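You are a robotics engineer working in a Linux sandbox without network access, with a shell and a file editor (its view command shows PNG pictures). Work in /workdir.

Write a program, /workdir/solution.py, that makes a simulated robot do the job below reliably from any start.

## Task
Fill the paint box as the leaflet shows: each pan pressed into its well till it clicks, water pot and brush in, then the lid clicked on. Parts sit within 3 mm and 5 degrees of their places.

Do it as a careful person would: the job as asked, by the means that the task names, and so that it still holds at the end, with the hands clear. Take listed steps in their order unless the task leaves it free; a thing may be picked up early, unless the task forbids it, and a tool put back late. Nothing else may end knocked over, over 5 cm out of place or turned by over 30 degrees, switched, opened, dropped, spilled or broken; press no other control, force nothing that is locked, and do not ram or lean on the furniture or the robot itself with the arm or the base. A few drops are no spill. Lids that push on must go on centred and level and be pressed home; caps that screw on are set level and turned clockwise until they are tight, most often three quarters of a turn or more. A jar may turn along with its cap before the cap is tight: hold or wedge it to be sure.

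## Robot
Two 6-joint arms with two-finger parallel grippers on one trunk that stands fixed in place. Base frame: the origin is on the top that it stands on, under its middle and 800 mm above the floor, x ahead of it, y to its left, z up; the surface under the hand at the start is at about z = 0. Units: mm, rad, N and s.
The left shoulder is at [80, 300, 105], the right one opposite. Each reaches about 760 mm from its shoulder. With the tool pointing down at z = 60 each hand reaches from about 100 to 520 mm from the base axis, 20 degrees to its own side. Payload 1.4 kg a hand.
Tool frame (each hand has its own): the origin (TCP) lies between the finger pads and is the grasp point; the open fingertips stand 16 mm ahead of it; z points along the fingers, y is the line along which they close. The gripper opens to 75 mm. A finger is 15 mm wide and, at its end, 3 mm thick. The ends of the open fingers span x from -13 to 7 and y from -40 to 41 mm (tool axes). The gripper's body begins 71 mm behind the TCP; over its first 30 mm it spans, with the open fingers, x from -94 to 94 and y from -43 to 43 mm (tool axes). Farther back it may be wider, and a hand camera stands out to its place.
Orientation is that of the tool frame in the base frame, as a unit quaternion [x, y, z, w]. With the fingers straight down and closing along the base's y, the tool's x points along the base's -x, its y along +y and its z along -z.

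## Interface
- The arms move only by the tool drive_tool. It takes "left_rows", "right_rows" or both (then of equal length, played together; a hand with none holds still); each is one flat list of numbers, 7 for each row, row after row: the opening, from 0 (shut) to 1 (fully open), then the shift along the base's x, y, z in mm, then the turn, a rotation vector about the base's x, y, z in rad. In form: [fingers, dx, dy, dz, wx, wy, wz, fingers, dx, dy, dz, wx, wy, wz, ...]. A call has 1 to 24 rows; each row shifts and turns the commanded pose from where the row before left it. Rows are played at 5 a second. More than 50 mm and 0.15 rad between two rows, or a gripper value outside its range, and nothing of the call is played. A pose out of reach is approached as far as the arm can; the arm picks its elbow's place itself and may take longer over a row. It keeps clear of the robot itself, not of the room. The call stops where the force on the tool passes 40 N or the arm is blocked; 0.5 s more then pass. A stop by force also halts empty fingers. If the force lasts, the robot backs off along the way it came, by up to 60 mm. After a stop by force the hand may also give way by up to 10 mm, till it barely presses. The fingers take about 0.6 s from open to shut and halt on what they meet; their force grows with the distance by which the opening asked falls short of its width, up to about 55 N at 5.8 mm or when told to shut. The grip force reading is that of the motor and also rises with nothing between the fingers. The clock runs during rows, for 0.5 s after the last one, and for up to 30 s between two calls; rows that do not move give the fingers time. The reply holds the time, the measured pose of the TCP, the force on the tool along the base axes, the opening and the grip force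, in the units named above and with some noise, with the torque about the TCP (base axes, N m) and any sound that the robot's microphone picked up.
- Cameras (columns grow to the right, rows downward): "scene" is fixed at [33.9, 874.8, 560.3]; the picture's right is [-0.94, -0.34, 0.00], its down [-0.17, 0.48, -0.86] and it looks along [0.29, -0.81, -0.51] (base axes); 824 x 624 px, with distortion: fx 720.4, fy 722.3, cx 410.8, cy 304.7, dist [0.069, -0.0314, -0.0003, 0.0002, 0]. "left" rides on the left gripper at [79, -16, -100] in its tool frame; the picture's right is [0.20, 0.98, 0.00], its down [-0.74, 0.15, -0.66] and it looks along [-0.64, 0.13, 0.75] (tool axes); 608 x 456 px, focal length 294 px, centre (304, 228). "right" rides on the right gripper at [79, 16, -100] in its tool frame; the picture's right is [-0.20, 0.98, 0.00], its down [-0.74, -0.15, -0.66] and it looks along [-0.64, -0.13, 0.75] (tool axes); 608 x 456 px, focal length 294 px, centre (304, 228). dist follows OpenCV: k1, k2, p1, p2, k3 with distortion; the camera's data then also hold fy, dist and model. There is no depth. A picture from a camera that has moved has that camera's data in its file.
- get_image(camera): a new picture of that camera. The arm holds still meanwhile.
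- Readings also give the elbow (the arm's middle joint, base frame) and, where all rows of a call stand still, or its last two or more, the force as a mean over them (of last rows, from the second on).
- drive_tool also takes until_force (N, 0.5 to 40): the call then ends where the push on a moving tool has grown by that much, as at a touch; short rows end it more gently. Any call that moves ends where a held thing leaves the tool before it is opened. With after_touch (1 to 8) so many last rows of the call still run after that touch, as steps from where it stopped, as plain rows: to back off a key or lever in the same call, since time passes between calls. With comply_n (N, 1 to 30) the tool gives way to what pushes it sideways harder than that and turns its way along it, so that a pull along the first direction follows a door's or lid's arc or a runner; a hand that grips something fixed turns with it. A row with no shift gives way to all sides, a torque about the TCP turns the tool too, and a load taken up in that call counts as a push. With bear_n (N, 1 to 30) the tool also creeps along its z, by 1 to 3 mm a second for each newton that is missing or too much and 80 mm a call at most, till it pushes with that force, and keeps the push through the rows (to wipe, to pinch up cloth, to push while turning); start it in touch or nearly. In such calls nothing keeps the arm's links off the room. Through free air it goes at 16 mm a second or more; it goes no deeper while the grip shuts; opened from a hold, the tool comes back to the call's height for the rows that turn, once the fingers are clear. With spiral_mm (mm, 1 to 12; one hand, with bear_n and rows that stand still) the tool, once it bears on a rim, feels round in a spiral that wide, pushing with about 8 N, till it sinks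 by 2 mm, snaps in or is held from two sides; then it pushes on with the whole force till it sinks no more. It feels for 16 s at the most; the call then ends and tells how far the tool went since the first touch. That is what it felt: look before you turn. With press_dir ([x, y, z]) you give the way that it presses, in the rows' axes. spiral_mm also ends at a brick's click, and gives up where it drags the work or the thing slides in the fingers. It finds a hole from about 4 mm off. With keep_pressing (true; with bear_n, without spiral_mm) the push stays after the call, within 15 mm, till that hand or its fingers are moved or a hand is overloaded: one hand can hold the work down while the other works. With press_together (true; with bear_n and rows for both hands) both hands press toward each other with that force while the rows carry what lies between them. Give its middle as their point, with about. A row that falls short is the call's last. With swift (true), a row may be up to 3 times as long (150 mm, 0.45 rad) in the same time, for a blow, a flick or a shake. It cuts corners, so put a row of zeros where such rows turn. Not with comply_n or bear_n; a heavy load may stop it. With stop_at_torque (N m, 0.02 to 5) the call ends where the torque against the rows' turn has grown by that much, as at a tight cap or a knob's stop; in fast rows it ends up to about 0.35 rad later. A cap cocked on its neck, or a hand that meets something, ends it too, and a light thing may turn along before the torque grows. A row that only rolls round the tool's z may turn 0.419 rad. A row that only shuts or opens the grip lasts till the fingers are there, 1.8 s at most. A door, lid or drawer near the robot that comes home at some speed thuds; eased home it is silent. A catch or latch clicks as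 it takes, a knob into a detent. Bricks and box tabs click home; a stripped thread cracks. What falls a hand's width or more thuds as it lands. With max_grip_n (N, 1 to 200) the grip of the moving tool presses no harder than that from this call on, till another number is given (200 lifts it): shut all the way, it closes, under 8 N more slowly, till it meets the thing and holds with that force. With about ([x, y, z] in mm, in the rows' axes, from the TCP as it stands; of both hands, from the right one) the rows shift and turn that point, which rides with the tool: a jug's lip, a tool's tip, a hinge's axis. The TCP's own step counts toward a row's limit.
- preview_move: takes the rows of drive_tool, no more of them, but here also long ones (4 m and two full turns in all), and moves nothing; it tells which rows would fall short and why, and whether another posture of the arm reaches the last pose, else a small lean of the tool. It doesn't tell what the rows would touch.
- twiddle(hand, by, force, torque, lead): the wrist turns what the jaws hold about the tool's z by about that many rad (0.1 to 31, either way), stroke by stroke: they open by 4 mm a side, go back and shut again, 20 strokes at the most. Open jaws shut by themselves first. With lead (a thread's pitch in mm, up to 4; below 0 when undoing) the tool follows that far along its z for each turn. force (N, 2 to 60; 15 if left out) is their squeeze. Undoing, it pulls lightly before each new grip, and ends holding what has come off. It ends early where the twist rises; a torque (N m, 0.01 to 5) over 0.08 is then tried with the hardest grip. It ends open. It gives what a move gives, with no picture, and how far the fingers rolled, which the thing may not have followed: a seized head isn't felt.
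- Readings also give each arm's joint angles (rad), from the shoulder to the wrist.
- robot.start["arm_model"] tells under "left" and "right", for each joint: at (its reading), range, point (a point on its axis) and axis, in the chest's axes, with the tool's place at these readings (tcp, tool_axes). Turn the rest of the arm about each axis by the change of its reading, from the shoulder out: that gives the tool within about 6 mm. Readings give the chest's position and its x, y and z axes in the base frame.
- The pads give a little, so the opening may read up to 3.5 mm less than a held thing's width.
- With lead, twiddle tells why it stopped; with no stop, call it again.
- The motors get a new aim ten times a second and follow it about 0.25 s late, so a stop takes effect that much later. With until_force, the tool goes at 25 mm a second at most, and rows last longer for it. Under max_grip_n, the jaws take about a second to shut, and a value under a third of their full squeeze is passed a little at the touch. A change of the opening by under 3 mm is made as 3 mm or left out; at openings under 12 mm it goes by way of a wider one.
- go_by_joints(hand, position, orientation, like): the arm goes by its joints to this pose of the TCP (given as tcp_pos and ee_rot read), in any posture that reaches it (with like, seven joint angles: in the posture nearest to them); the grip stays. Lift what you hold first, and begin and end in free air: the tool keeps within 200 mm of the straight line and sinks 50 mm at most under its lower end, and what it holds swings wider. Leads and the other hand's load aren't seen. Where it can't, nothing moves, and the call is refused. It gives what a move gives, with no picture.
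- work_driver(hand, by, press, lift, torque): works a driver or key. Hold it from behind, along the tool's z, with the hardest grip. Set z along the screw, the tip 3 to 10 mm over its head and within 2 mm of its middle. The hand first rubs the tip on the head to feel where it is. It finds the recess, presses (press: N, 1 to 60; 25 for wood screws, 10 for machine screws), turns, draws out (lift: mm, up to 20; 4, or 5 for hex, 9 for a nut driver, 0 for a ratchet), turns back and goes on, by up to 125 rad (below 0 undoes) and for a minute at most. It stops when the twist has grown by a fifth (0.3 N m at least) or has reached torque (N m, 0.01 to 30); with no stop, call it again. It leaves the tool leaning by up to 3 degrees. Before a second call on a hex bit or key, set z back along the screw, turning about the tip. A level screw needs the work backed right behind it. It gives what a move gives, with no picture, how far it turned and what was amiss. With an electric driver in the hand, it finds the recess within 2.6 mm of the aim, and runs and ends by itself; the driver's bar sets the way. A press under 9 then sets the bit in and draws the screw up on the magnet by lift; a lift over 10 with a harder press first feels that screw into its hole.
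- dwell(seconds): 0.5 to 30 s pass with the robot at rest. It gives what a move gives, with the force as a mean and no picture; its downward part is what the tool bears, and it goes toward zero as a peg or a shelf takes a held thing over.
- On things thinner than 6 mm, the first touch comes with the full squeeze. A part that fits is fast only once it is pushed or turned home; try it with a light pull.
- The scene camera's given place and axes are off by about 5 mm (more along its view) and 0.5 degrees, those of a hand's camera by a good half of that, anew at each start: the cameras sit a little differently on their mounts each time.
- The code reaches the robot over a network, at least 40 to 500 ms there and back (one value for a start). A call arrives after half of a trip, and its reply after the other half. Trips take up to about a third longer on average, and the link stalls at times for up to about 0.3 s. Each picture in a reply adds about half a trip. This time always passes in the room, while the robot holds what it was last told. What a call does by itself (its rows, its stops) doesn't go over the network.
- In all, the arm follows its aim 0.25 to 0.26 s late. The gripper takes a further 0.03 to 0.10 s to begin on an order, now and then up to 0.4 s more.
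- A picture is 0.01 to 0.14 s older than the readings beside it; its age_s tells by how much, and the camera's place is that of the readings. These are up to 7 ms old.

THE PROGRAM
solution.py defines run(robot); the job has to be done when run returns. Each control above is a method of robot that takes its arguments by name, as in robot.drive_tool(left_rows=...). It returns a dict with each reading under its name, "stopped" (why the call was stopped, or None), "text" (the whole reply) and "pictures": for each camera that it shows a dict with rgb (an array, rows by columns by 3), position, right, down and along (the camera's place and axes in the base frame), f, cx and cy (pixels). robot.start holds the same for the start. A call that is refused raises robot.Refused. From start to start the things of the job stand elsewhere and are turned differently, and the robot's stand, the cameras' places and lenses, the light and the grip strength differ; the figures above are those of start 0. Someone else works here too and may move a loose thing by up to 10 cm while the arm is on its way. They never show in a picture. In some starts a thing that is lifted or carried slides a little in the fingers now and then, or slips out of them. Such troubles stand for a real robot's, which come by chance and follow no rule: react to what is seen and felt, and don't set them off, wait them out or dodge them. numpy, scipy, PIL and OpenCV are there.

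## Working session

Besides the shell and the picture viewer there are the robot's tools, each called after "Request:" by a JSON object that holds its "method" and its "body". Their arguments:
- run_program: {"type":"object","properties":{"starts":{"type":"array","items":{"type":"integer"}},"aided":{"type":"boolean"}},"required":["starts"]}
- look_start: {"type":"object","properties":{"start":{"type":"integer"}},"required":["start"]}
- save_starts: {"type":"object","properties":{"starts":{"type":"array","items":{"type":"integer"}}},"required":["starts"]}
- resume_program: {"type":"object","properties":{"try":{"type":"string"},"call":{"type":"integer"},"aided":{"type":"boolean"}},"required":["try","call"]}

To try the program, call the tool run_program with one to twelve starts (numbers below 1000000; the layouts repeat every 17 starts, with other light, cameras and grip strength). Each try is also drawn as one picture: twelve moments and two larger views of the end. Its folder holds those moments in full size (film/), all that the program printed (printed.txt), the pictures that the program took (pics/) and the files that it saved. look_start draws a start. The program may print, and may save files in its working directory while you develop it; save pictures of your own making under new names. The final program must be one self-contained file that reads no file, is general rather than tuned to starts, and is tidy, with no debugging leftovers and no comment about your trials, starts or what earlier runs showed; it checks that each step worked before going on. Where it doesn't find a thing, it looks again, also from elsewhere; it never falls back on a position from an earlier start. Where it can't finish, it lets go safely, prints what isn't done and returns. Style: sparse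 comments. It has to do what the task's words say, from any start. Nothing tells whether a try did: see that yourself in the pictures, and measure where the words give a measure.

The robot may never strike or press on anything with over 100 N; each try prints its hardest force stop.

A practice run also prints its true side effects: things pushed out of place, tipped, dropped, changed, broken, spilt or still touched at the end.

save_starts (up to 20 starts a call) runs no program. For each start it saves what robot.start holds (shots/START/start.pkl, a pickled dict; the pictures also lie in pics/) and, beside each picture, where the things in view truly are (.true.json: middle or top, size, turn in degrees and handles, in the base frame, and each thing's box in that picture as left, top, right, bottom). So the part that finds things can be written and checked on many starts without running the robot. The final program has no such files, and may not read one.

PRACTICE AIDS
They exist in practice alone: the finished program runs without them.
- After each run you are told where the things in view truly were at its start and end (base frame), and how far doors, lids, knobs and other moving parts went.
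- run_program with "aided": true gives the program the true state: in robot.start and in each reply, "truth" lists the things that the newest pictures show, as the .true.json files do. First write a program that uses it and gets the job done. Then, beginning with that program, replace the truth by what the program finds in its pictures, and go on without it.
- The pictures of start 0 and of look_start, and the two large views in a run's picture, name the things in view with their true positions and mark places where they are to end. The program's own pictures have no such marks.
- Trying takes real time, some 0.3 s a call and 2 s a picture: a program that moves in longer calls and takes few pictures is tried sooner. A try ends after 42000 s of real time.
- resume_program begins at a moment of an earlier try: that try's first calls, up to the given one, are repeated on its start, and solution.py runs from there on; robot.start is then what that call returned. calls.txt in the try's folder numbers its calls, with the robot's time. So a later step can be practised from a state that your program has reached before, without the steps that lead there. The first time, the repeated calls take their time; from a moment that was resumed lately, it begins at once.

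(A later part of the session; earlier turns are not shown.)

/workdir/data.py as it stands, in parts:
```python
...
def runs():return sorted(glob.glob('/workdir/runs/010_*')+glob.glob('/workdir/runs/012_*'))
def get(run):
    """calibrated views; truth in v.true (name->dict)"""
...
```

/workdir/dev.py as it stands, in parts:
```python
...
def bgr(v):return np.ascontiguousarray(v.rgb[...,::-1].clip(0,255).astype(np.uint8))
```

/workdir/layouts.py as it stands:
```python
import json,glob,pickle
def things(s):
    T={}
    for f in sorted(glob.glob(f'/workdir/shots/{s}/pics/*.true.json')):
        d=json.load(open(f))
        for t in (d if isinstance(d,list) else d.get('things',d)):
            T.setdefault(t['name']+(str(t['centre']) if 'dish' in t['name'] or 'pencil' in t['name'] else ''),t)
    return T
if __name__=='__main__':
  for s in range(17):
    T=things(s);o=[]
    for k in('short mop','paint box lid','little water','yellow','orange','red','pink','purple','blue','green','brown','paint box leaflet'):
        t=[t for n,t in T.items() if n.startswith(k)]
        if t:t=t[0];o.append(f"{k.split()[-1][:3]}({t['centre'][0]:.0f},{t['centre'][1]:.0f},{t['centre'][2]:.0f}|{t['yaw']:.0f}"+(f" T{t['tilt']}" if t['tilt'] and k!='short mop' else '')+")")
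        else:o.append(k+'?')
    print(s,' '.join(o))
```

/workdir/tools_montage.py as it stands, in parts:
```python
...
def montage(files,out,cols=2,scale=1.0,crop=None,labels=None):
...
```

```bash
cd /workdir && cat src/e_things.py; cat dev.py data.py t14.py devlog.py rd.py
```

```text
class Part:
    """A convex piece of a thing: the hull of some points, grown by a radius. Parts are stacked along z."""

    def __init__(self, paint, points, radius=0.0):
        self.paint, self.points, self.radius = paint, np.asarray(points, float), radius
        self.low, self.high = self.points[:, 2].min() - radius, self.points[:, 2].max() + radius
        self.middle = self.points.mean(0)
        self.hull = self.points + np.sign(self.points - self.middle) * 0.8 * radius

    def outline(self, view, T, spacing=3.0):
        """Points, tangents and normals round the silhouette, in the thing's frame."""
        uv = view.project(apply(T, self.points))
        hull = cv2.convexHull(uv.astype(np.float32), returnPoints=False)[:, 0]
        a, b = self.points[hull], self.points[np.roll(hull, -1)]
        m = unit(np.cross(b - a, a - apply(inv(T), view.eye)))
        m *= np.sign(((a - self.middle) * m).sum(1))[:, None]
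        length = norm(uv[np.roll(hull, -1)] - uv[hull])
        ends = np.cumsum(length)
        count = int(np.clip(ends[-1] / spacing, 16, 200))
        s = (np.arange(count) + 0.5) * ends[-1] / count
        k = np.minimum(np.searchsorted(ends, s), len(ends) - 1)
        f = 1 - (ends[k] - s) / np.maximum(length[k], 1e-6)
        return a[k] + (b - a)[k] * f[:, None] + self.radius * m[k], unit(b - a)[k], m[k]


def lathe(*rings):
    return np.vstack([ring(radius, z, 20) for radius, z in rings])


def depth_in(polygon, uv):
    """How far points lie inside a convex polygon."""
    hull = cv2.convexHull(polygon.astype(np.float32))[:, 0]
    t = unit(np.roll(hull, -1, 0) - hull)
    return (t[:, 0] * (uv[:, None, 1] - hull[:, 1]) - t[:, 1] * (uv[:, None, 0] - hull[:, 0])).min(1)


def turns(axis, degrees):
    return np.array([turn(axis, a) for a in degrees])


def products(A, B):
    return (np.asarray(A)[:, None] @ np.asarray(B)[None]).reshape(-1, 4, 4)


class Thing:
    """Something to be put into the box, and how it looks. Its first part is the one that is searched for."""

    parts, creases, tone = (), None, (0, 2)
    height = 14.0  # of the first part over the bench, as a first guess

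    def __init__(self, name):
        self.name, self.T, self.quality, self.done = name, None, 0.0, False

    def ordered(self, view, T):
        z = apply(inv(T), view.eye)[2]
        return sorted(self.parts, key=lambda part: max(part.low - z, z - part.high))

    def edges(self, view, T):
        """The edges in view, as (paint or None, points, tangents, normals)."""
        found, covers = [], []
        for part in self.ordered(view, T):
            P, t, m = part.outline(view, T)
            uv = view.project(apply(T, P))
            keep = np.all([depth_in(cover, uv) < -0.7 for cover in covers] + [np.ones(len(P), bool)], 0)
            found.append((None if part.paint in ("white", "black") else part.paint, P[keep], t[keep], m[keep]))
            covers.append(uv)
        if self.creases and apply(inv(T), view.eye)[2] > self.creases.high + 25:
            P, t, m = self.creases.outline(view, T)
            keep = depth_in(covers[0], view.project(apply(T, P))) > 2.2
            found.append((None, P[keep], t[keep], m[keep]))
        return [edges for edges in found if len(edges[1])]

    def cover(self, view, T):
        """How the picture's colours agree with a pose: sum, count, and the pixels of the first part."""
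        parts = self.ordered(view, T)[::-1]
        hulls = [view.project(apply(T, part.hull)) for part in parts]
        low = np.maximum(np.vstack(hulls).min(0), 0).astype(int)
        high = np.minimum(np.vstack(hulls).max(0) + 2, view.hidden.shape[::-1]).astype(int)
        if (high <= low).any():
            return 0.0, 0, np.zeros((0, 2), int)
        patch = np.s_[low[1]:high[1], low[0]:high[0]]
        labels = np.zeros(view.hidden[patch].shape, np.uint8)
        for part, uv in zip(parts, hulls):
            cv2.fillConvexPoly(labels, cv2.convexHull(np.round((uv - low) * 8).astype(np.int32)),
                               1 + self.parts.index(part), shift=3)
        labels[view.hidden[patch] > 0] = 0
        total = sum((2 * view.paint(part.paint)[patch][labels == i + 1] - 1).sum() for i, part in enumerate(self.parts))
        return float(total), int((labels > 0).sum()), np.argwhere(labels == 1)[:, ::-1] + low

    def find_edges(self, view, T, reach):
        """Edge points, where the picture has them, the way across, their weight and whether they can be seen."""
        steps = np.arange(-reach - 3, reach + 3.01, 0.5)
        near = np.exp(-0.5 * (steps[6:-6] / reach) ** 2)
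        rows = []
        for paint, P, t, m in self.edges(view, T):
            uv, n = view.across(apply(T, P), t @ T[:3, :3].T, m @ T[:3, :3].T)
            C, i = profiles(view.rgb, uv, n, steps), np.arange(len(P))
            if paint:
                total = np.cumsum(profiles(view.paint(paint), uv, n, steps), 1)
                strength = (2 * total[:, 6:-6] - total[:, :-12] - total[:, 12:]) / 6
            else:
                strength = norm(C[:, 4:-8] - C[:, 8:-4])
                strength = strength / (strength + 25)
            k = (strength * near).argmax(1)
            contrast = unit(C[i, k + 3] - C[i, k + 10])
            slope = ((C[:, :-2] - C[:, 2:]) * contrast[:, None]).sum(-1)
            found = uv + n * (steps[1] + 0.5 * crest(slope, k + 5))[:, None]
            weight = np.full(len(P), 1.0 if paint else 0.5) * view.shows(uv)
            rows.append((P, found, n, weight, ramp(strength[i, k], 0.1, 0.3)))
        return [np.concatenate(column) for column in zip(*rows)]

    def fit(self, view, T, prior, reaches=(6, 4, 3, 2)):
        """Refines a pose. Gives it with a mark from 0 to 1."""
        for reach in reaches:
            P, found, n, weight, clear = self.find_edges(view, T, reach)
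            T, r, _ = adjust(T, view, P, found, n, 1.5 * weight * clear, prior, max(0.35 * reach, 1.0))
        edges = (weight * clear * np.exp(-0.5 * (r / 0.8) ** 2)).sum() / max(weight.sum(), 0.3 * len(weight))
        total, count, own = self.cover(view, T)
        if len(own) < 12:
            return T, 0.0
        value = np.percentile(view.hsv[own[:, 1], own[:, 0], 2], 70)
        tone = ramp(value - self.tone[0], -0.08, 0.04) * ramp(self.tone[1] - value, -0.08, 0.04)
        return T, float(edges * tone * ramp(total / count, -0.4, 0.8))

    def blobs(self, view):
        """Middles of the patches of the first part's colour that have about its size."""
        part, found = self.parts[0], []
        size = np.sort(np.ptp(part.hull, axis=0))
        for level in (0.5, 0.85):
            mask = ((view.paint(part.paint) > level) & (view.hidden == 0)).astype(np.uint8)
            _, _, stats, middles = cv2.connectedComponentsWithStats(cv2.morphologyEx(mask, cv2.MORPH_OPEN, np.ones((3, 3))))
            for (_, _, w, h, area), uv in zip(stats[1:], middles[1:]):
                p = view.hit(uv, self.height)
                scale = view.f[0] / ((p - view.eye) @ view.T[:3, 2])
                if (area > 25 and 0.35 * size[0] * size[1] < area / scale ** 2 < 3 * size[1] * size[2] and on_bench(p)
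                        and max(w, h) / scale < 2.6 * size[2] and all(norm(uv - other) > 4 * scale for other in found)):
                    found.append(uv)
        return found

    def sight(self, view, uv, tries=2):
        """The best pose for a patch of colour, and its mark."""
        p = view.hit(uv, self.height)
        seeds = []
        for R in self.attitudes:
            T = pose(p) @ R @ pose(-self.parts[0].middle)
            own = self.cover(view, T)[2]
            if len(own):
                T = pose(p - view.hit(own.mean(0), self.height)) @ T
                seeds.append((self.cover(view, T)[0], len(seeds), T))
        best, rank = (None, 0.0), -1.0
        for _, _, T in sorted(seeds, reverse=True)[:tries]:
            T, mark = self.fit(view, T, Prior(T, (20, 20, 6), 12))
            if mark > rank:
                best, rank = (T, mark), mark
        return best


def on_bench(p):
    return 90 < p[0] < 620 and abs(p[1]) < 640


def leanings(degrees, count):
    return [turn((np.cos(a), np.sin(a), 0), degrees) for a in np.arange(count) * 2 * np.pi / count]


class Pan(Thing):
    half = np.array([11, 16.5, 8])
    creases = Part(None, corners((-10, -15.5, 7.5), (10, 15.5, 7.5))[::2])
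    attitudes = np.vstack([products([np.eye(4)] + leanings(26, 6), turns(EZ, range(0, 180, 20))),
                           products(turns(EZ, range(0, 360, 20)), [turn(EY, 90), turn(EX, 90)]),
                           products(turns(EZ, range(0, 180, 30)), [turn(EY, 180)])])

    def __init__(self, name):
        super().__init__(name)
        self.parts = (Part(name, corners((-9, -14.5, -1.2), (9, 14.5, 6.5)), 1.5),
                      Part("white", corners((-10.5, -16, -7.5), (10.5, 16, -2.5)), 0.5))
        self.tone = {"orange": (0.55, 2), "brown": (0, 0.55)}.get(name, (0, 2))


class Pot(Thing):
    half = np.array([18, 18, 13.5])
    parts = (Part("teal", lathe((17.3, -12.8), (17.3, 12.8)), 0.7),)
    creases = Part(None, ring(16, 13.2))
    attitudes = np.array([np.eye(4)] + leanings(28, 8) + leanings(90, 16))
    height = 20.0


class Brush(Thing):
    half = np.array([6, 6, 75])
    parts = (Part("gold", lathe((5.8, -45), (5.8, -25))), Part("black", lathe((6, -25), (6, 62), (3.8, 73), (2, 75))),
             Part("brown", lathe((0.5, -75), (3.7, -66), (5.7, -55), (5.5, -45))))
    attitudes = np.array(leanings(90, 72))
    height = 21.0


class Lid(Thing):
    half = np.array([62.5, 105, 17.5])
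    parts = (Part("knob", lathe((10.5, 18), (10.5, 36)), 1.5),)
    creases = Part(None, ring(11.5, 37))
    attitudes = np.array([np.eye(4)])
    height = 54.0


import glob,sys,pickle,json
from rd import load
from tools_montage import montage
for _f in sorted(glob.glob('/workdir/src/*.py')): exec(compile(open(_f).read(),_f,'exec'))
np.set_printoptions(precision=1,suppress=True,linewidth=200)
class Fake:
    def __init__(s,st):s.start=st
def views(run,side=None):
    L=load(run);arms={h:Arm(Fake(L[0][2]),h) for h in('left','right')};out=[]
    for i,(n,k,r) in enumerate(L):
        if 'left_tcp_pos' in r:
            for a in arms.values():a.take(r)
        if n=='get_image' and k['camera'] in arms and side in(None,k['camera']):
            a=arms[k['camera']];p=r['pictures'][a.side];a.q=a.ik(picture_pose(p)@inv(a.read_mount),a.q)[0]
            v=View(p,a.tool@a.mount,a);v.i=i;v.truth=r.get('truth');out.append(v)
    return arms,out,L
def bgr(v):return np.ascontiguousarray(v.rgb[...,::-1].clip(0,255).astype(np.uint8))
from dev import *
import os
NAMES=dict(yellow='yellow',orange='orange',red='red',pink='pink',purple='purple',blue='blue',green='green',brown='brown',pot='little',brush='short',lid='paint box lid')
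def runs():return sorted(glob.glob('/workdir/runs/010_*')+glob.glob('/workdir/runs/012_*'))
def get(run):
    """calibrated views; truth in v.true (name->dict)"""
    arms,V,L=views(run);st=L[0][2];f=run+'/cal.pkl'
    b=[t for t in st['truth'] if t['name'].startswith('short')][0]['centre'];box=flat((b[0]-125,b[1],28),0)
    if not os.path.exists(f):
        cal=Calibration(list(arms.values()),box)
        for a in list(arms.values())[::-1]:
            W=[v for v in V if v.arm is a];m=mount_from_tips(a,W)
            if m is not None:a.mount=m
            for v in W[:3]:
                v.place(a.fk(v.q+a.bias)@a.mount)
                T,n,sh,H=fit_box(v,match_box(v,cal.box,40,range(-6,7,3),(.93,1,1.07)))
                if n>100 and sh>.6:cal.add(v,T,H)
        pickle.dump(({s:(a.mount,a.bias) for s,a in arms.items()},cal.box),open(f,'wb'))
    c,cbox=pickle.load(open(f,'rb'))
    for s,a in arms.items():a.mount,a.bias=c[s]
    def white(v,T):
        c=v.sample(v.rgb,apply(T,plan_grid(56,98,2))).reshape(-1,3);c=c[(c.min(1)>120)&(c.max(1)<245)];w=np.median(c,0);return w/w.mean()
    for a in arms.values():
        v=[v for v in V if v.arm is a][1];v.place(a.fk(v.q+a.bias)@a.mount);a.white=white(v,cbox)
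    V0,V=V,[]
    for v in V0:
        a=v.arm;a.q,a.gap=v.q,v.gap;w=a.view(v.picture);w.truth,w.i=v.truth,v.i;w.balance(a.white);V.append(w)
    true={}
    def upd(tr):
        for n,k in NAMES.items():
            for t in tr or []:
                if t['name'].startswith(k):true[n]=t
    upd(st['truth'])
    for v in V:
        a=v.arm;v.tool=a.fk(v.q+a.bias);v.place(v.tool@a.mount);upd(v.truth);v.true=dict(true)
        aim=v.tool[:3,3]+v.tool[:3,2]*(v.tool[2,3]-15)/-v.tool[2,2]
        d={n:norm(aim[:2]-t['centre'][:2]) for n,t in true.items()};n=min(d,key=d.get);v.target=n if d[n]<35 and v.tool[2,3]<125 else None
    scenes=[View(st['pictures']['scene'])]+[View(r['pictures']['scene']) for n,k,r in L if n=='get_image' and k['camera']=='scene']
    for v in scenes:v.balance(white(scenes[-1],box))
    return arms,V,scenes,box,cbox,st
def crop(v,p,r=50,s=2,im=None):
    u=np.round(v.project(p)).astype(int);im=bgr(v) if im is None else im
    im=cv2.copyMakeBorder(im,400,400,400,400,cv2.BORDER_CONSTANT);u=np.clip(u,-300,900)+400
    return cv2.resize(im[u[1]-r:u[1]+r,u[0]-r:u[0]+r],None,fx=s,fy=s,interpolation=cv2.INTER_CUBIC)
def thing(n):return {'pot':Pot,'brush':Brush,'lid':Lid}.get(n,Pan)(n)
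def show(v,th,T,r=50,s=2.5,p=None):
    p=T[:3,3] if p is None else p
    im=crop(v,p,r,s);u=np.round(v.project(p))-r
    if T is not None:
      for paint,P,t,m in th.edges(v,T):
        for x in (v.project(apply(T,P))-u+.5)*s-.5:cv2.circle(im,tuple(int(k*16) for k in x),12,(255,255,0) if paint else (0,0,255),-1,cv2.LINE_AA,4)
    return im
if __name__=='__main__':
    o=[];lab=[]
    for run in runs():
        arms,V,S,box,cbox,st=get(run)
        for n in NAMES:
            if n=='brush':continue
            w=[v for v in V if v.target==n]
            o.append(crop(w[-1],w[-1].true[n]['centre'],50,1.5) if w else np.zeros((150,150,3),np.uint8));lab.append(run[-2:]+(' %d'%w[-1].true[n]['tilt'] if w else ''))
    montage(o,'tmp/m.png',10,labels=lab)
from data import *
import time
o=[];lab=[];t0=time.time()
for run in runs():
    arms,V,S,box,cbox,st=get(run)
    for v in V:
        n=v.target
        if n in(None,'brush','lid'):continue
        th=thing(n);t=v.true[n];B=[uv for uv in th.blobs(v) if norm(v.hit(uv,14)[:2]-t['centre'][:2])<45]
        R=[th.sight(v,uv,10) for uv in B]
        if not R:print(run[-2:],n,'none');o.append(crop(v,t['centre'],50,1.6));lab.append('none');continue
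        T,m=max(R,key=lambda r:r[1]);dy=(heading(T)-t['yaw']+90)%180-90
        bad=abs(lean(T)-t['tilt'])>7 or m<.5 or abs(T[2,3]-t['centre'][2])>4
        print(run[-2:],f"{n:7} mark {m:.2f} dz {T[2,3]-t['centre'][2]:5.1f} lean {lean(T):5.1f}/{t['tilt']:2} dyaw {dy:5.1f}",'***'*int(bad))
        if bad or t['tilt']>80:o.append(show(v,th,T,45,2));lab.append(f"{run[-2:]} {m:.2f} {lean(T):.0f}/{t['tilt']}")
print(time.time()-t0);montage(o[:48],'tmp/m.png',8,labels=lab)
import pickle as _pickle
class _Log:
    def __init__(s,r):
        s._r=r;s.start=r.start;s.Refused=r.Refused;s._n=0;s._f=open('log.pkl','wb')
        _pickle.dump(('start',{},r.start),s._f);s._f.flush()
    def __getattr__(s,name):
        fn=getattr(s._r,name)
        def call(**k):
            r=fn(**k);s._n+=1
            _pickle.dump((name,k,r),s._f);s._f.flush()
            return r
        return call
import pickle,glob
def load(run):
    if isinstance(run,int): run=glob.glob(f'/workdir/runs/{run:03d}_*')[0]
    L=[]
    with open(run+'/log.pkl','rb') as f:
        while True:
            try:L.append(pickle.load(f))
            except EOFError:break
    return L
```

```bash
cd /workdir && cat exp4.py exp7.py; python layouts.py | head -220
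```

```text
DOWN=pose(R=np.diag([-1.,1,-1]))
HUE=dict(yellow=56,orange=27,red=2,pink=-28,purple=267,blue=227,green=122,brown=20)
CAKE=corners((-9,-14.5,-1.2),(9,14.5,6.5))
def member(v,n):
    h=cv2.cvtColor(v.rgb/255,cv2.COLOR_RGB2HSV);d=(h[...,0]-HUE[n]+180)%360-180
    if n=='yellow': return (ramp(-abs(d),-12,-8)*ramp(h[...,1],.25,.4)).astype(np.float32)
    return (ramp(-abs(d),-22,-12)*ramp(h[...,1],*((.1,.2) if n=='pink' else (.25,.4)))).astype(np.float32)
def fmask(v,arm):
    m=None
    for s in(1,-1):
        g=v.gap/2
        P=[(x,s*(g+y),z) for x,y,z in[(8,0,14),(8,2,14),(-7,0,16),(-7,2,16),(8,6,-7),(8,0,-60),(8,22,-60),(-90,0,-60),(-90,10,-60)]]
        m=hull_mask(v,apply(v.T@inv(arm.mount),P),3,m)
    return m
def run(robot):
    np.set_printoptions(precision=1,suppress=True,linewidth=200)
    robot=_Log(robot);st=robot.start
    arms=[Arm(robot,'left'),Arm(robot,'right')];a=arms[0]
    tr=lambda n:[t for t in a.reply['truth'] if t['name'].startswith(n)][0]
    b=tr('short')['centre'];cal=Calibration(arms,flat((b[0]-125,b[1],28),0))
    a.sync();mids=[];views=[]
    for p,yaw in(((-20,90,110),-20),((0,20,105),-80),((0,0,90),-10)):
        a.move(flat(apply(cal.box,p),yaw)@DOWN,still=3);v=a.look();views.append(v)
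    a.mount=mount_from_tips(a,views+[View(st['pictures']['left'])]);print(a.mount[:3,3]-a.read_mount[:3,3])
    for v in views:
        v.place(a.fk(v.q+a.bias)@a.mount);hid=fmask(v,a)
        T,n,sh,H=fit_box(v,match_box(v,cal.box,30,range(-6,7,3),(.93,1,1.07)),(),hid);print(n,sh,offset(cal.box,T)*[1,1,1,57,57,57])
        cal.add(v,T,H);print(a.bias*1000,cal.box[:3,3])
    filled=[];S=[1,1,1,57,57,57]
    for name,wide,err in(('yellow',0,(0,0)),('orange',0,(1.5,1.5)),('red',0,(-1.5,-1.5)),('pink',0,(0,0)),('purple',1,(0,0)),('blue',1,(-1.5,1.5)),('green',1,(1.5,-1.5)),('brown',1,(0,0))):
        print('=====',name)
        t=[t for t in st['truth'] if t['name'].startswith(name)][0];Tp=flat(t['centre'],t['yaw'])
        G=flat((0,0,15),0 if wide else 90)@DOWN
        def pick(T):
            c=[T,T@turn(EZ,180)];want=-50 if wide else -20
            return min(c,key=lambda T:abs((heading(T@G@DOWN)-want+180)%360-180))
        Tp=pick(Tp);a.grip=(50 if wide else 40)/75
        a.move(raised(Tp@G,60));a.place(raised(Tp@G,25),within=1.5)
        v=a.look();T2,q=fit_silhouette(v,member(v,name),Tp,CAKE,1.5,Prior(Tp,[15,15,4],[1,1,10]),fmask(v,a),(20,12,8,5,3,2.5));print('pan',q,offset(Tp,T2)*S);Tp=T2
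        a.place(raised(Tp@G,0),within=.8);print('  at',offset(raised(Tp@G,0),a.tool)*S)
        hold=inv(a.tool)@Tp
        a.fingers(0,55,6);print('gap',a.gap,a.reply['left_finger_force'],a.reply['left_force'])
        a.move(raised(a.tool,50));hold=inv(G)
        Tw=pick(cal.box@flat((*WELLS[name],8-WELL_DEPTH),90));rel=inv(cal.box)@Tw
        sx,sy=(1,1) if len(filled)%2 else (-1,-1)
        if len(filled)%4>1:sy=-sy
        corner=np.array([11*sx,16.5*sy,-8])
        def entry(m,h,k):
            return Tw@pose(corner+[sx*(.5-m),sy*(.5-m),6+h])@turn(EY,12*sx*k)@turn(EX,-8*sy*k)@pose(-corner)@inv(hold)
        a.move(raised(entry(3,0,1),45));a.place(entry(3,12,1),within=1.5)
        for it in range(2):
            v=a.look();hid=fmask(v,a);tool=a.tool
            T2,q=fit_silhouette(v,member(v,name),tool@hold,CAKE,1.5,Prior(tool@inv(G),[2,.5,1.2],[1,6,1],tool[:3,:3]),hid,(8,5,3,2.5));hold=inv(tool)@T2
            hull_mask(v,apply(T2,corners((-11,-16.5,-8),(11,16.5,8))),3,hid)
            for f in filled:hull_mask(v,apply(cal.box@flat((*WELLS[f],2),90),corners((-11,-16.5,-2),(11,16.5,8))),4,hid)
            T,n,sh,H=fit_box(v,cal.box,filled,hid,(10,7,5,3,2,2));T=cal.add(v,T,H)
            Tw=T@pose((*err,0))@rel
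            print('hold',round(q,2),offset(inv(G),hold)*S,'box',n,round(sh,2),cal.box[:3,3],'true',tr(name)['centre'],'est',(a.tool@hold)[:3,3])
            if it<1:a.place(entry(3,4,1),within=.6)
        for m,h,k,pl in((3,-2.7,1,1),(-2.5,-2.7,1,0),(-2,-4.5,.5,0),(-1.5,-6,0,0),(.5,-6,0,0)):
            if pl:a.place(entry(m,h,k),step=2,within=.8,tries=2)
            else:a.move(entry(m,h,k),step=1.5)
            print(' ',(m,h,k),offset(entry(m,h,k)@hold,a.tool@hold)*S,a.reply['left_force'],tr(name)['centre'],tr(name)['tilt'],a.sounds);a.sounds=''
        goal=Tw@inv(hold)
        base=a.command.copy();tau=a.effort([0,0,-1],(a.tool@hold)[:3,3]);f0=0
        for f in(6,12,18,24,30):
            a.send([base+tau*x for x in np.linspace(f0,f,3)[1:]]+[base+tau*f]*2);f0=f
            print(' F',f,offset(Tw,a.tool@hold)*S,a.reply['left_force'],tr(name)['centre'],tr(name)['tilt'],a.sounds,a.reply['stopped'])
            if a.sounds:break
        a.sounds=''
        a.send([base+tau*x for x in np.linspace(f,0,4)]);a.fingers(a.gap+8,rows=4)
        a.move(raised(a.tool,40),step=10);a.look();print('end',tr(name),cal.box[:3,3]);filled.append(name)
        a.move(raised(a.tool,30))
    a.grip=1
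    P=lambda n:np.array([t for t in st['truth'] if t['name'].startswith(n)][0]['centre'],float)
    for c,hs in((P('little'),(70,35)),(P('short'),(70,35))):
        for yaw in(0,-70):
            for h in hs:
                a.move(flat(c+[0,0,h],yaw)@DOWN,still=3);a.look()
    a.move(flat((300,300,110),0)@DOWN)
    a=arms[1];a.sync();c=P('paint box lid')
    for yaw in(0,45,90):
        for h in(85,50):
            a.move(flat(c+[0,0,h],yaw)@DOWN,still=3);a.look()
    for d,yaw in(((-90,0,60),0),((0,-100,60),80),((-80,-80,60),40)):
        a.move(flat(c+d,yaw)@DOWN,still=3);a.look()
    a.move(flat((300,-300,110),0)@DOWN);robot.get_image(camera='scene')
def fmask(v,arm):
    m=None
    for s in(1,-1):
        g=v.gap/2
        P=[(x,s*(g+y),z) for x,y,z in[(8,0,14),(8,2,14),(-7,0,16),(-7,2,16),(8,6,-7),(8,0,-60),(8,22,-60),(-90,0,-60),(-90,10,-60)]]
        m=hull_mask(v,apply(v.T@inv(arm.mount),P),3,m)
    return m
def run(robot):
    np.set_printoptions(precision=1,suppress=True,linewidth=200)
    robot=_Log(robot);st=robot.start
    arms=[Arm(robot,'left'),Arm(robot,'right')]
    P=lambda n:np.array([t for t in st['truth'] if t['name'].startswith(n)][0]['centre'],float)
    box=flat(P('short')+[-125,0,5],0);cal=Calibration(arms,box)
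    def see(a,p,d,tw=0,low=80):
        F=a.outward(np.array(p,float))
        C=[F@turn(EY,-l)@turn(EZ,tw)@DOWN@pose((0,0,-max(d+e,(low-p[2])/np.cos(np.radians(l))))) for e in(0,40,80) for l in range(0,49,6)]
        C=np.array(C);q,room=a.solve(C);ok=(room>.04)
        if not ok.any():print('no view',p,d,tw);return
        try:a.run(a.route(q[ok.argmax()],95),3)
        except Trouble as e:print(e,p,a.reply['text'][:300]);a.sync()
        return a.look()
    def park(a):a.run(a.route(a.solve(pose((280,420*a.sign,150))@turn(EY,-12)@turn(EZ,20*a.sign)@DOWN)[0],120))
    for a in arms:a.sync();park(a)
    robot.get_image(camera='scene')
    for a in arms[::-1]:
        V=[see(a,apply(box,(x,y*a.sign,0)),d,tw*a.sign) for x,y,d,tw in((0,0,110,0),(0,30,75,55),(0,-20,80,-45))]
        if a.sign>0:V+=[see(a,(x,y,10),130,tw) for x,y,tw in((200,110,0),(400,120,0),(440,290,0),(400,450,0),(240,420,0),(220,270,0))]
        else:V+=[see(a,(x,y,10),130,tw) for x,y,tw in((400,-120,0),(380,-330,0),(230,-260,0))]
        V=[v for v in V if v];m=mount_from_tips(a,V);print(a.side,None if m is None else m[:3,3]-a.read_mount[:3,3])
        if m is not None:a.mount=m
        for v in V[:3]:
            v.place(a.fk(v.q+a.bias)@a.mount)
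            T,n,sh,H=fit_box(v,match_box(v,cal.box,40,range(-6,7,3),(.93,1,1.07)),(),fmask(v,a));print(n,round(sh,2),offset(cal.box,T)*[1,1,1,57,57,57])
            if n>100 and sh>.6:cal.add(v,T,H)
        print(a.bias*1000,cal.box[:3,3])
        for n in(('yellow','orange','red','pink','purple','blue','green','brown','little') if a.sign>0 else('paint box lid','short','little')):
            try:p=P(n)
            except IndexError:print('unseen',n);continue
            if n=='little' and (p[1]>0)!=(a.sign>0):continue
            for tw in((-30,35) if n in('little','short','paint box lid') or p[2] not in(8,17) else (np.random.uniform(-40,40),)):
                see(a,p+[*np.random.randn(2)*5,0],75 if 'lid' in n else 55,tw,105 if 'lid' in n else 65)
        park(a)
0 mop(410,50,23|59) lid(348,-177,37|-5) wat(197,218,20|26 T29) yel(345,315,17|-90) ora(193,331,12|-170 T34) red(355,240,17|-50) pin(421,363,13|10 T21) pur(246,293,17|-54) blu(420,315,17|-90) gre(474,266,14|-123 T21) bro(477,329,12|-179 T28) lea(633,256,133|-90)
1 mop(410,-50,23|55) lid(324,-327,37|-166) wat(240,220,23|118) yel(380,155,17|16) ora(207,162,17|-57) red(378,289,8|39) pin(336,154,17|-7) pur(270,159,17|-90) blu(437,255,16|-157 T28) gre(423,349,8|-144) bro(469,156,16|45 T31) lea(620,155,133|-92)
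2 mop(360,0,23|57) lid(276,-283,37|166) wat(238,165,23|74) yel(319,262,17|-32) ora(213,285,17|-25) red(331,198,17|28) pin(417,355,8|91) pur(224,227,17|82) blu(294,373,8|-53) gre(365,287,17|2) bro(422,242,15|84 T27) lea(566,198,133|-88)
3 mop(410,100,23|61) lid(375,-196,37|-103) wat(247,276,23|-124) yel(378,378,17|176) ora(229,395,17|-75) red(453,465,8|107) pin(430,314,17|-165) pur(301,388,17|34) blu(337,492,8|43) gre(371,320,17|-58) bro(341,264,17|-51) paint box leaflet?
4 mop(410,50,23|54) lid(317,-191,37|131) wat(215,228,23|83) yel(344,289,17|-26) ora(294,199,17|159) red(409,388,8|122) pin(342,410,8|-4) pur(210,339,17|42) blu(391,278,17|-157) gre(348,206,17|-42) bro(471,431,8|-130) lea(625,247,133|-88)
5 mop(410,-150,23|58) lid(363,-349,37|-170) wat(290,53,23|-115) yel(468,235,8|-176) ora(262,-12,17|61) red(395,129,17|55) pin(345,3,17|-90) pur(223,96,17|6) blu(402,214,8|-173) gre(353,237,8|-105) bro(473,131,14|91 T27) paint box leaflet?
6 mop(410,50,23|55) lid(301,-229,36|-158 T5) wat(296,206,23|177) yel(456,447,8|-172) ora(284,357,15|-34 T23) red(475,262,14|29 T31) pin(333,454,8|-75) pur(231,235,17|-88) blu(361,365,12|180 T18) gre(345,259,17|-90) bro(417,374,8|-84) lea(610,249,133|-88)
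7 mop(410,-50,23|59) lid(369,-307,37|-28) wat(219,105,23|89) yel(471,265,8|-120) ora(274,112,17|140) red(386,159,17|-114) pin(326,104,17|36) pur(209,207,17|33) blu(374,214,17|1) gre(348,317,8|-29) bro(420,103,17|-90) lea(608,150,133|-89)
8 mop(410,-150,23|56) lid(324,-400,37|171) wat(222,41,23|-40) yel(480,99,8|0) ora(198,123,15|-113 T24) red(333,230,8|84) pin(339,143,17|-21) pur(291,141,17|85) blu(422,198,8|-134) gre(406,131,17|-89) bro(394,80,17|52) paint box leaflet?
9 mop(360,-50,23|56) lid(281,-242,37|174) wat(220,103,23|-90) yel(310,149,17|-103) ora(134,253,11|-14 T90) red(309,307,8|142) pin(273,202,17|47) pur(146,88,14|76 T22) blu(426,145,12|-6 T35) gre(424,201,14|94 T24) bro(376,329,8|9) lea(569,150,133|-94)
10 mop(410,0,23|58) lid(338,-279,37|25) wat(280,186,23|65) yel(358,335,8|-48) ora(309,278,17|9) red(341,213,17|23) pin(478,270,8|176) pur(196,154,14|54 T22) blu(412,267,17|-177) gre(437,396,8|-76) bro(351,139,17|59) lea(624,205,133|-88)
11 mop(410,-50,23|55) lid(305,-310,37|-52) wat(215,163,23|-177) yel(325,270,8|116) ora(282,115,17|129) red(476,322,8|170) pin(480,138,8|-1) pur(270,159,17|-90) blu(449,190,17|65) gre(374,149,17|-45) bro(420,103,17|-90) paint box leaflet?
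12 mop(410,-50,23|62) lid(374,-329,37|-73) wat(233,93,23|-149) yel(362,231,17|-73) ora(197,249,14|79 T27) red(490,231,11|168 T90) pin(345,103,17|-90) pur(261,222,17|141) blu(363,154,17|100) gre(431,145,17|-110) bro(420,103,17|-90) lea(605,140,133|-90)
13 mop(360,0,23|54) lid(263,-281,37|65) wat(236,138,23|89) yel(283,312,13|-165 T20) ora(165,293,17|-54) red(342,216,17|-11) pin(293,194,17|-44) pur(181,209,17|135) blu(295,137,17|-6) gre(440,276,11|156 T90) bro(351,279,17|82) lea(555,190,133|-90)
14 mop(410,-50,23|62) lid(382,-325,37|92) wat(291,171,23|-134) yel(324,233,17|30) ora(194,167,12|-3 T31) red(450,259,14|147 T22) pin(489,157,8|180) pur(198,220,14|-95 T26) blu(409,195,17|-80) gre(345,159,17|-90) bro(386,245,17|29) paint box leaflet?
15 mop(410,-50,23|63) lid(371,-327,37|-31) wat(291,188,23|74) yel(365,311,8|22) ora(191,125,8|180) red(371,236,17|-179) pin(407,174,17|180) pur(295,245,17|-107) blu(472,146,14|87 T27) gre(475,266,11|40 T90) bro(420,103,17|-90) lea(617,149,133|-88)
16 mop(410,-50,23|55) lid(303,-349,37|67) wat(460,-149,23|-122) yel(474,320,8|95) ora(233,241,17|-50) red(324,177,17|47) pin(370,304,8|149) pur(218,183,17|-102) blu(373,245,17|-83) gre(360,116,17|-104) bro(432,266,13|148 T18) lea(605,140,133|-90)
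```

View /workdir/start0/pics/000_scene.png

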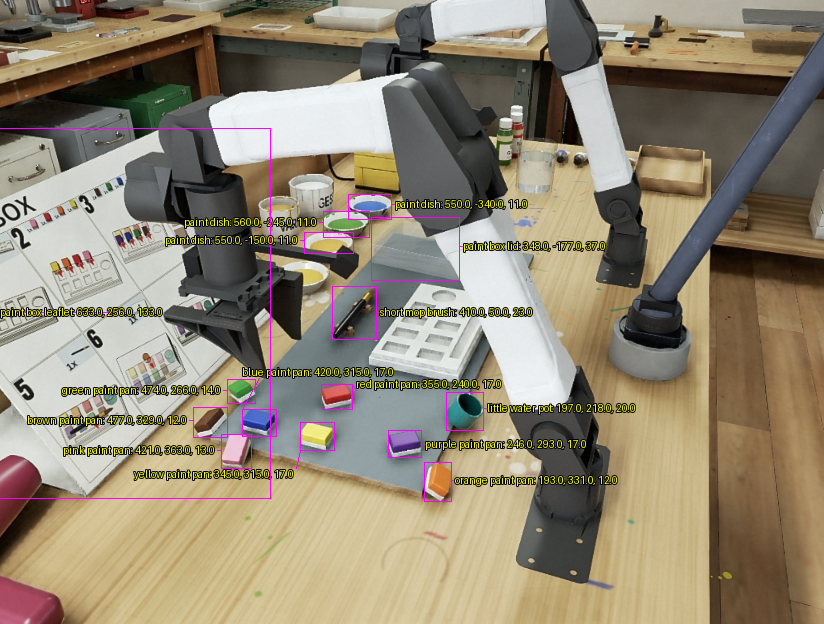

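```bash
cd /workdir && cat tools_montage.py && cat > t15.py <<'E'
from data import *
o=[];lab=[]
for run in runs()[:6]:
    arms,V,S,box,cbox,st=get(run)
    for v in V:
        if v.target=='lid':o.append(bgr(v));lab.append(run[-2:])
montage(o[:12],'tmp/m.png',3,labels=lab)
E
python t15.py
```

```text
import sys,cv2,numpy as np
def montage(files,out,cols=2,scale=1.0,crop=None,labels=None):
    ims=[]
    for i,f in enumerate(files):
        im=cv2.imread(f) if isinstance(f,str) else f
        if crop: im=im[crop[1]:crop[3],crop[0]:crop[2]]
        im=cv2.resize(im,None,fx=scale,fy=scale,interpolation=cv2.INTER_CUBIC if scale>1 else cv2.INTER_AREA)
        t=labels[i] if labels else (f[-28:] if isinstance(f,str) else str(i))
        cv2.putText(im,t,(3,14),0,0.45,(0,0,0),3);cv2.putText(im,t,(3,14),0,0.45,(0,255,255),1)
        ims.append(im)
    h=max(i.shape[0] for i in ims);w=max(i.shape[1] for i in ims)
    rows=(len(ims)+cols-1)//cols
    M=np.zeros((rows*h,cols*w,3),np.uint8)
    for k,im in enumerate(ims):
        r,c=divmod(k,cols);M[r*h:r*h+im.shape[0],c*w:c*w+im.shape[1]]=im
    cv2.imwrite(out,M)
if __name__=='__main__':
    montage(sys.argv[4:],sys.argv[1],int(sys.argv[2]),float(sys.argv[3]))
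```

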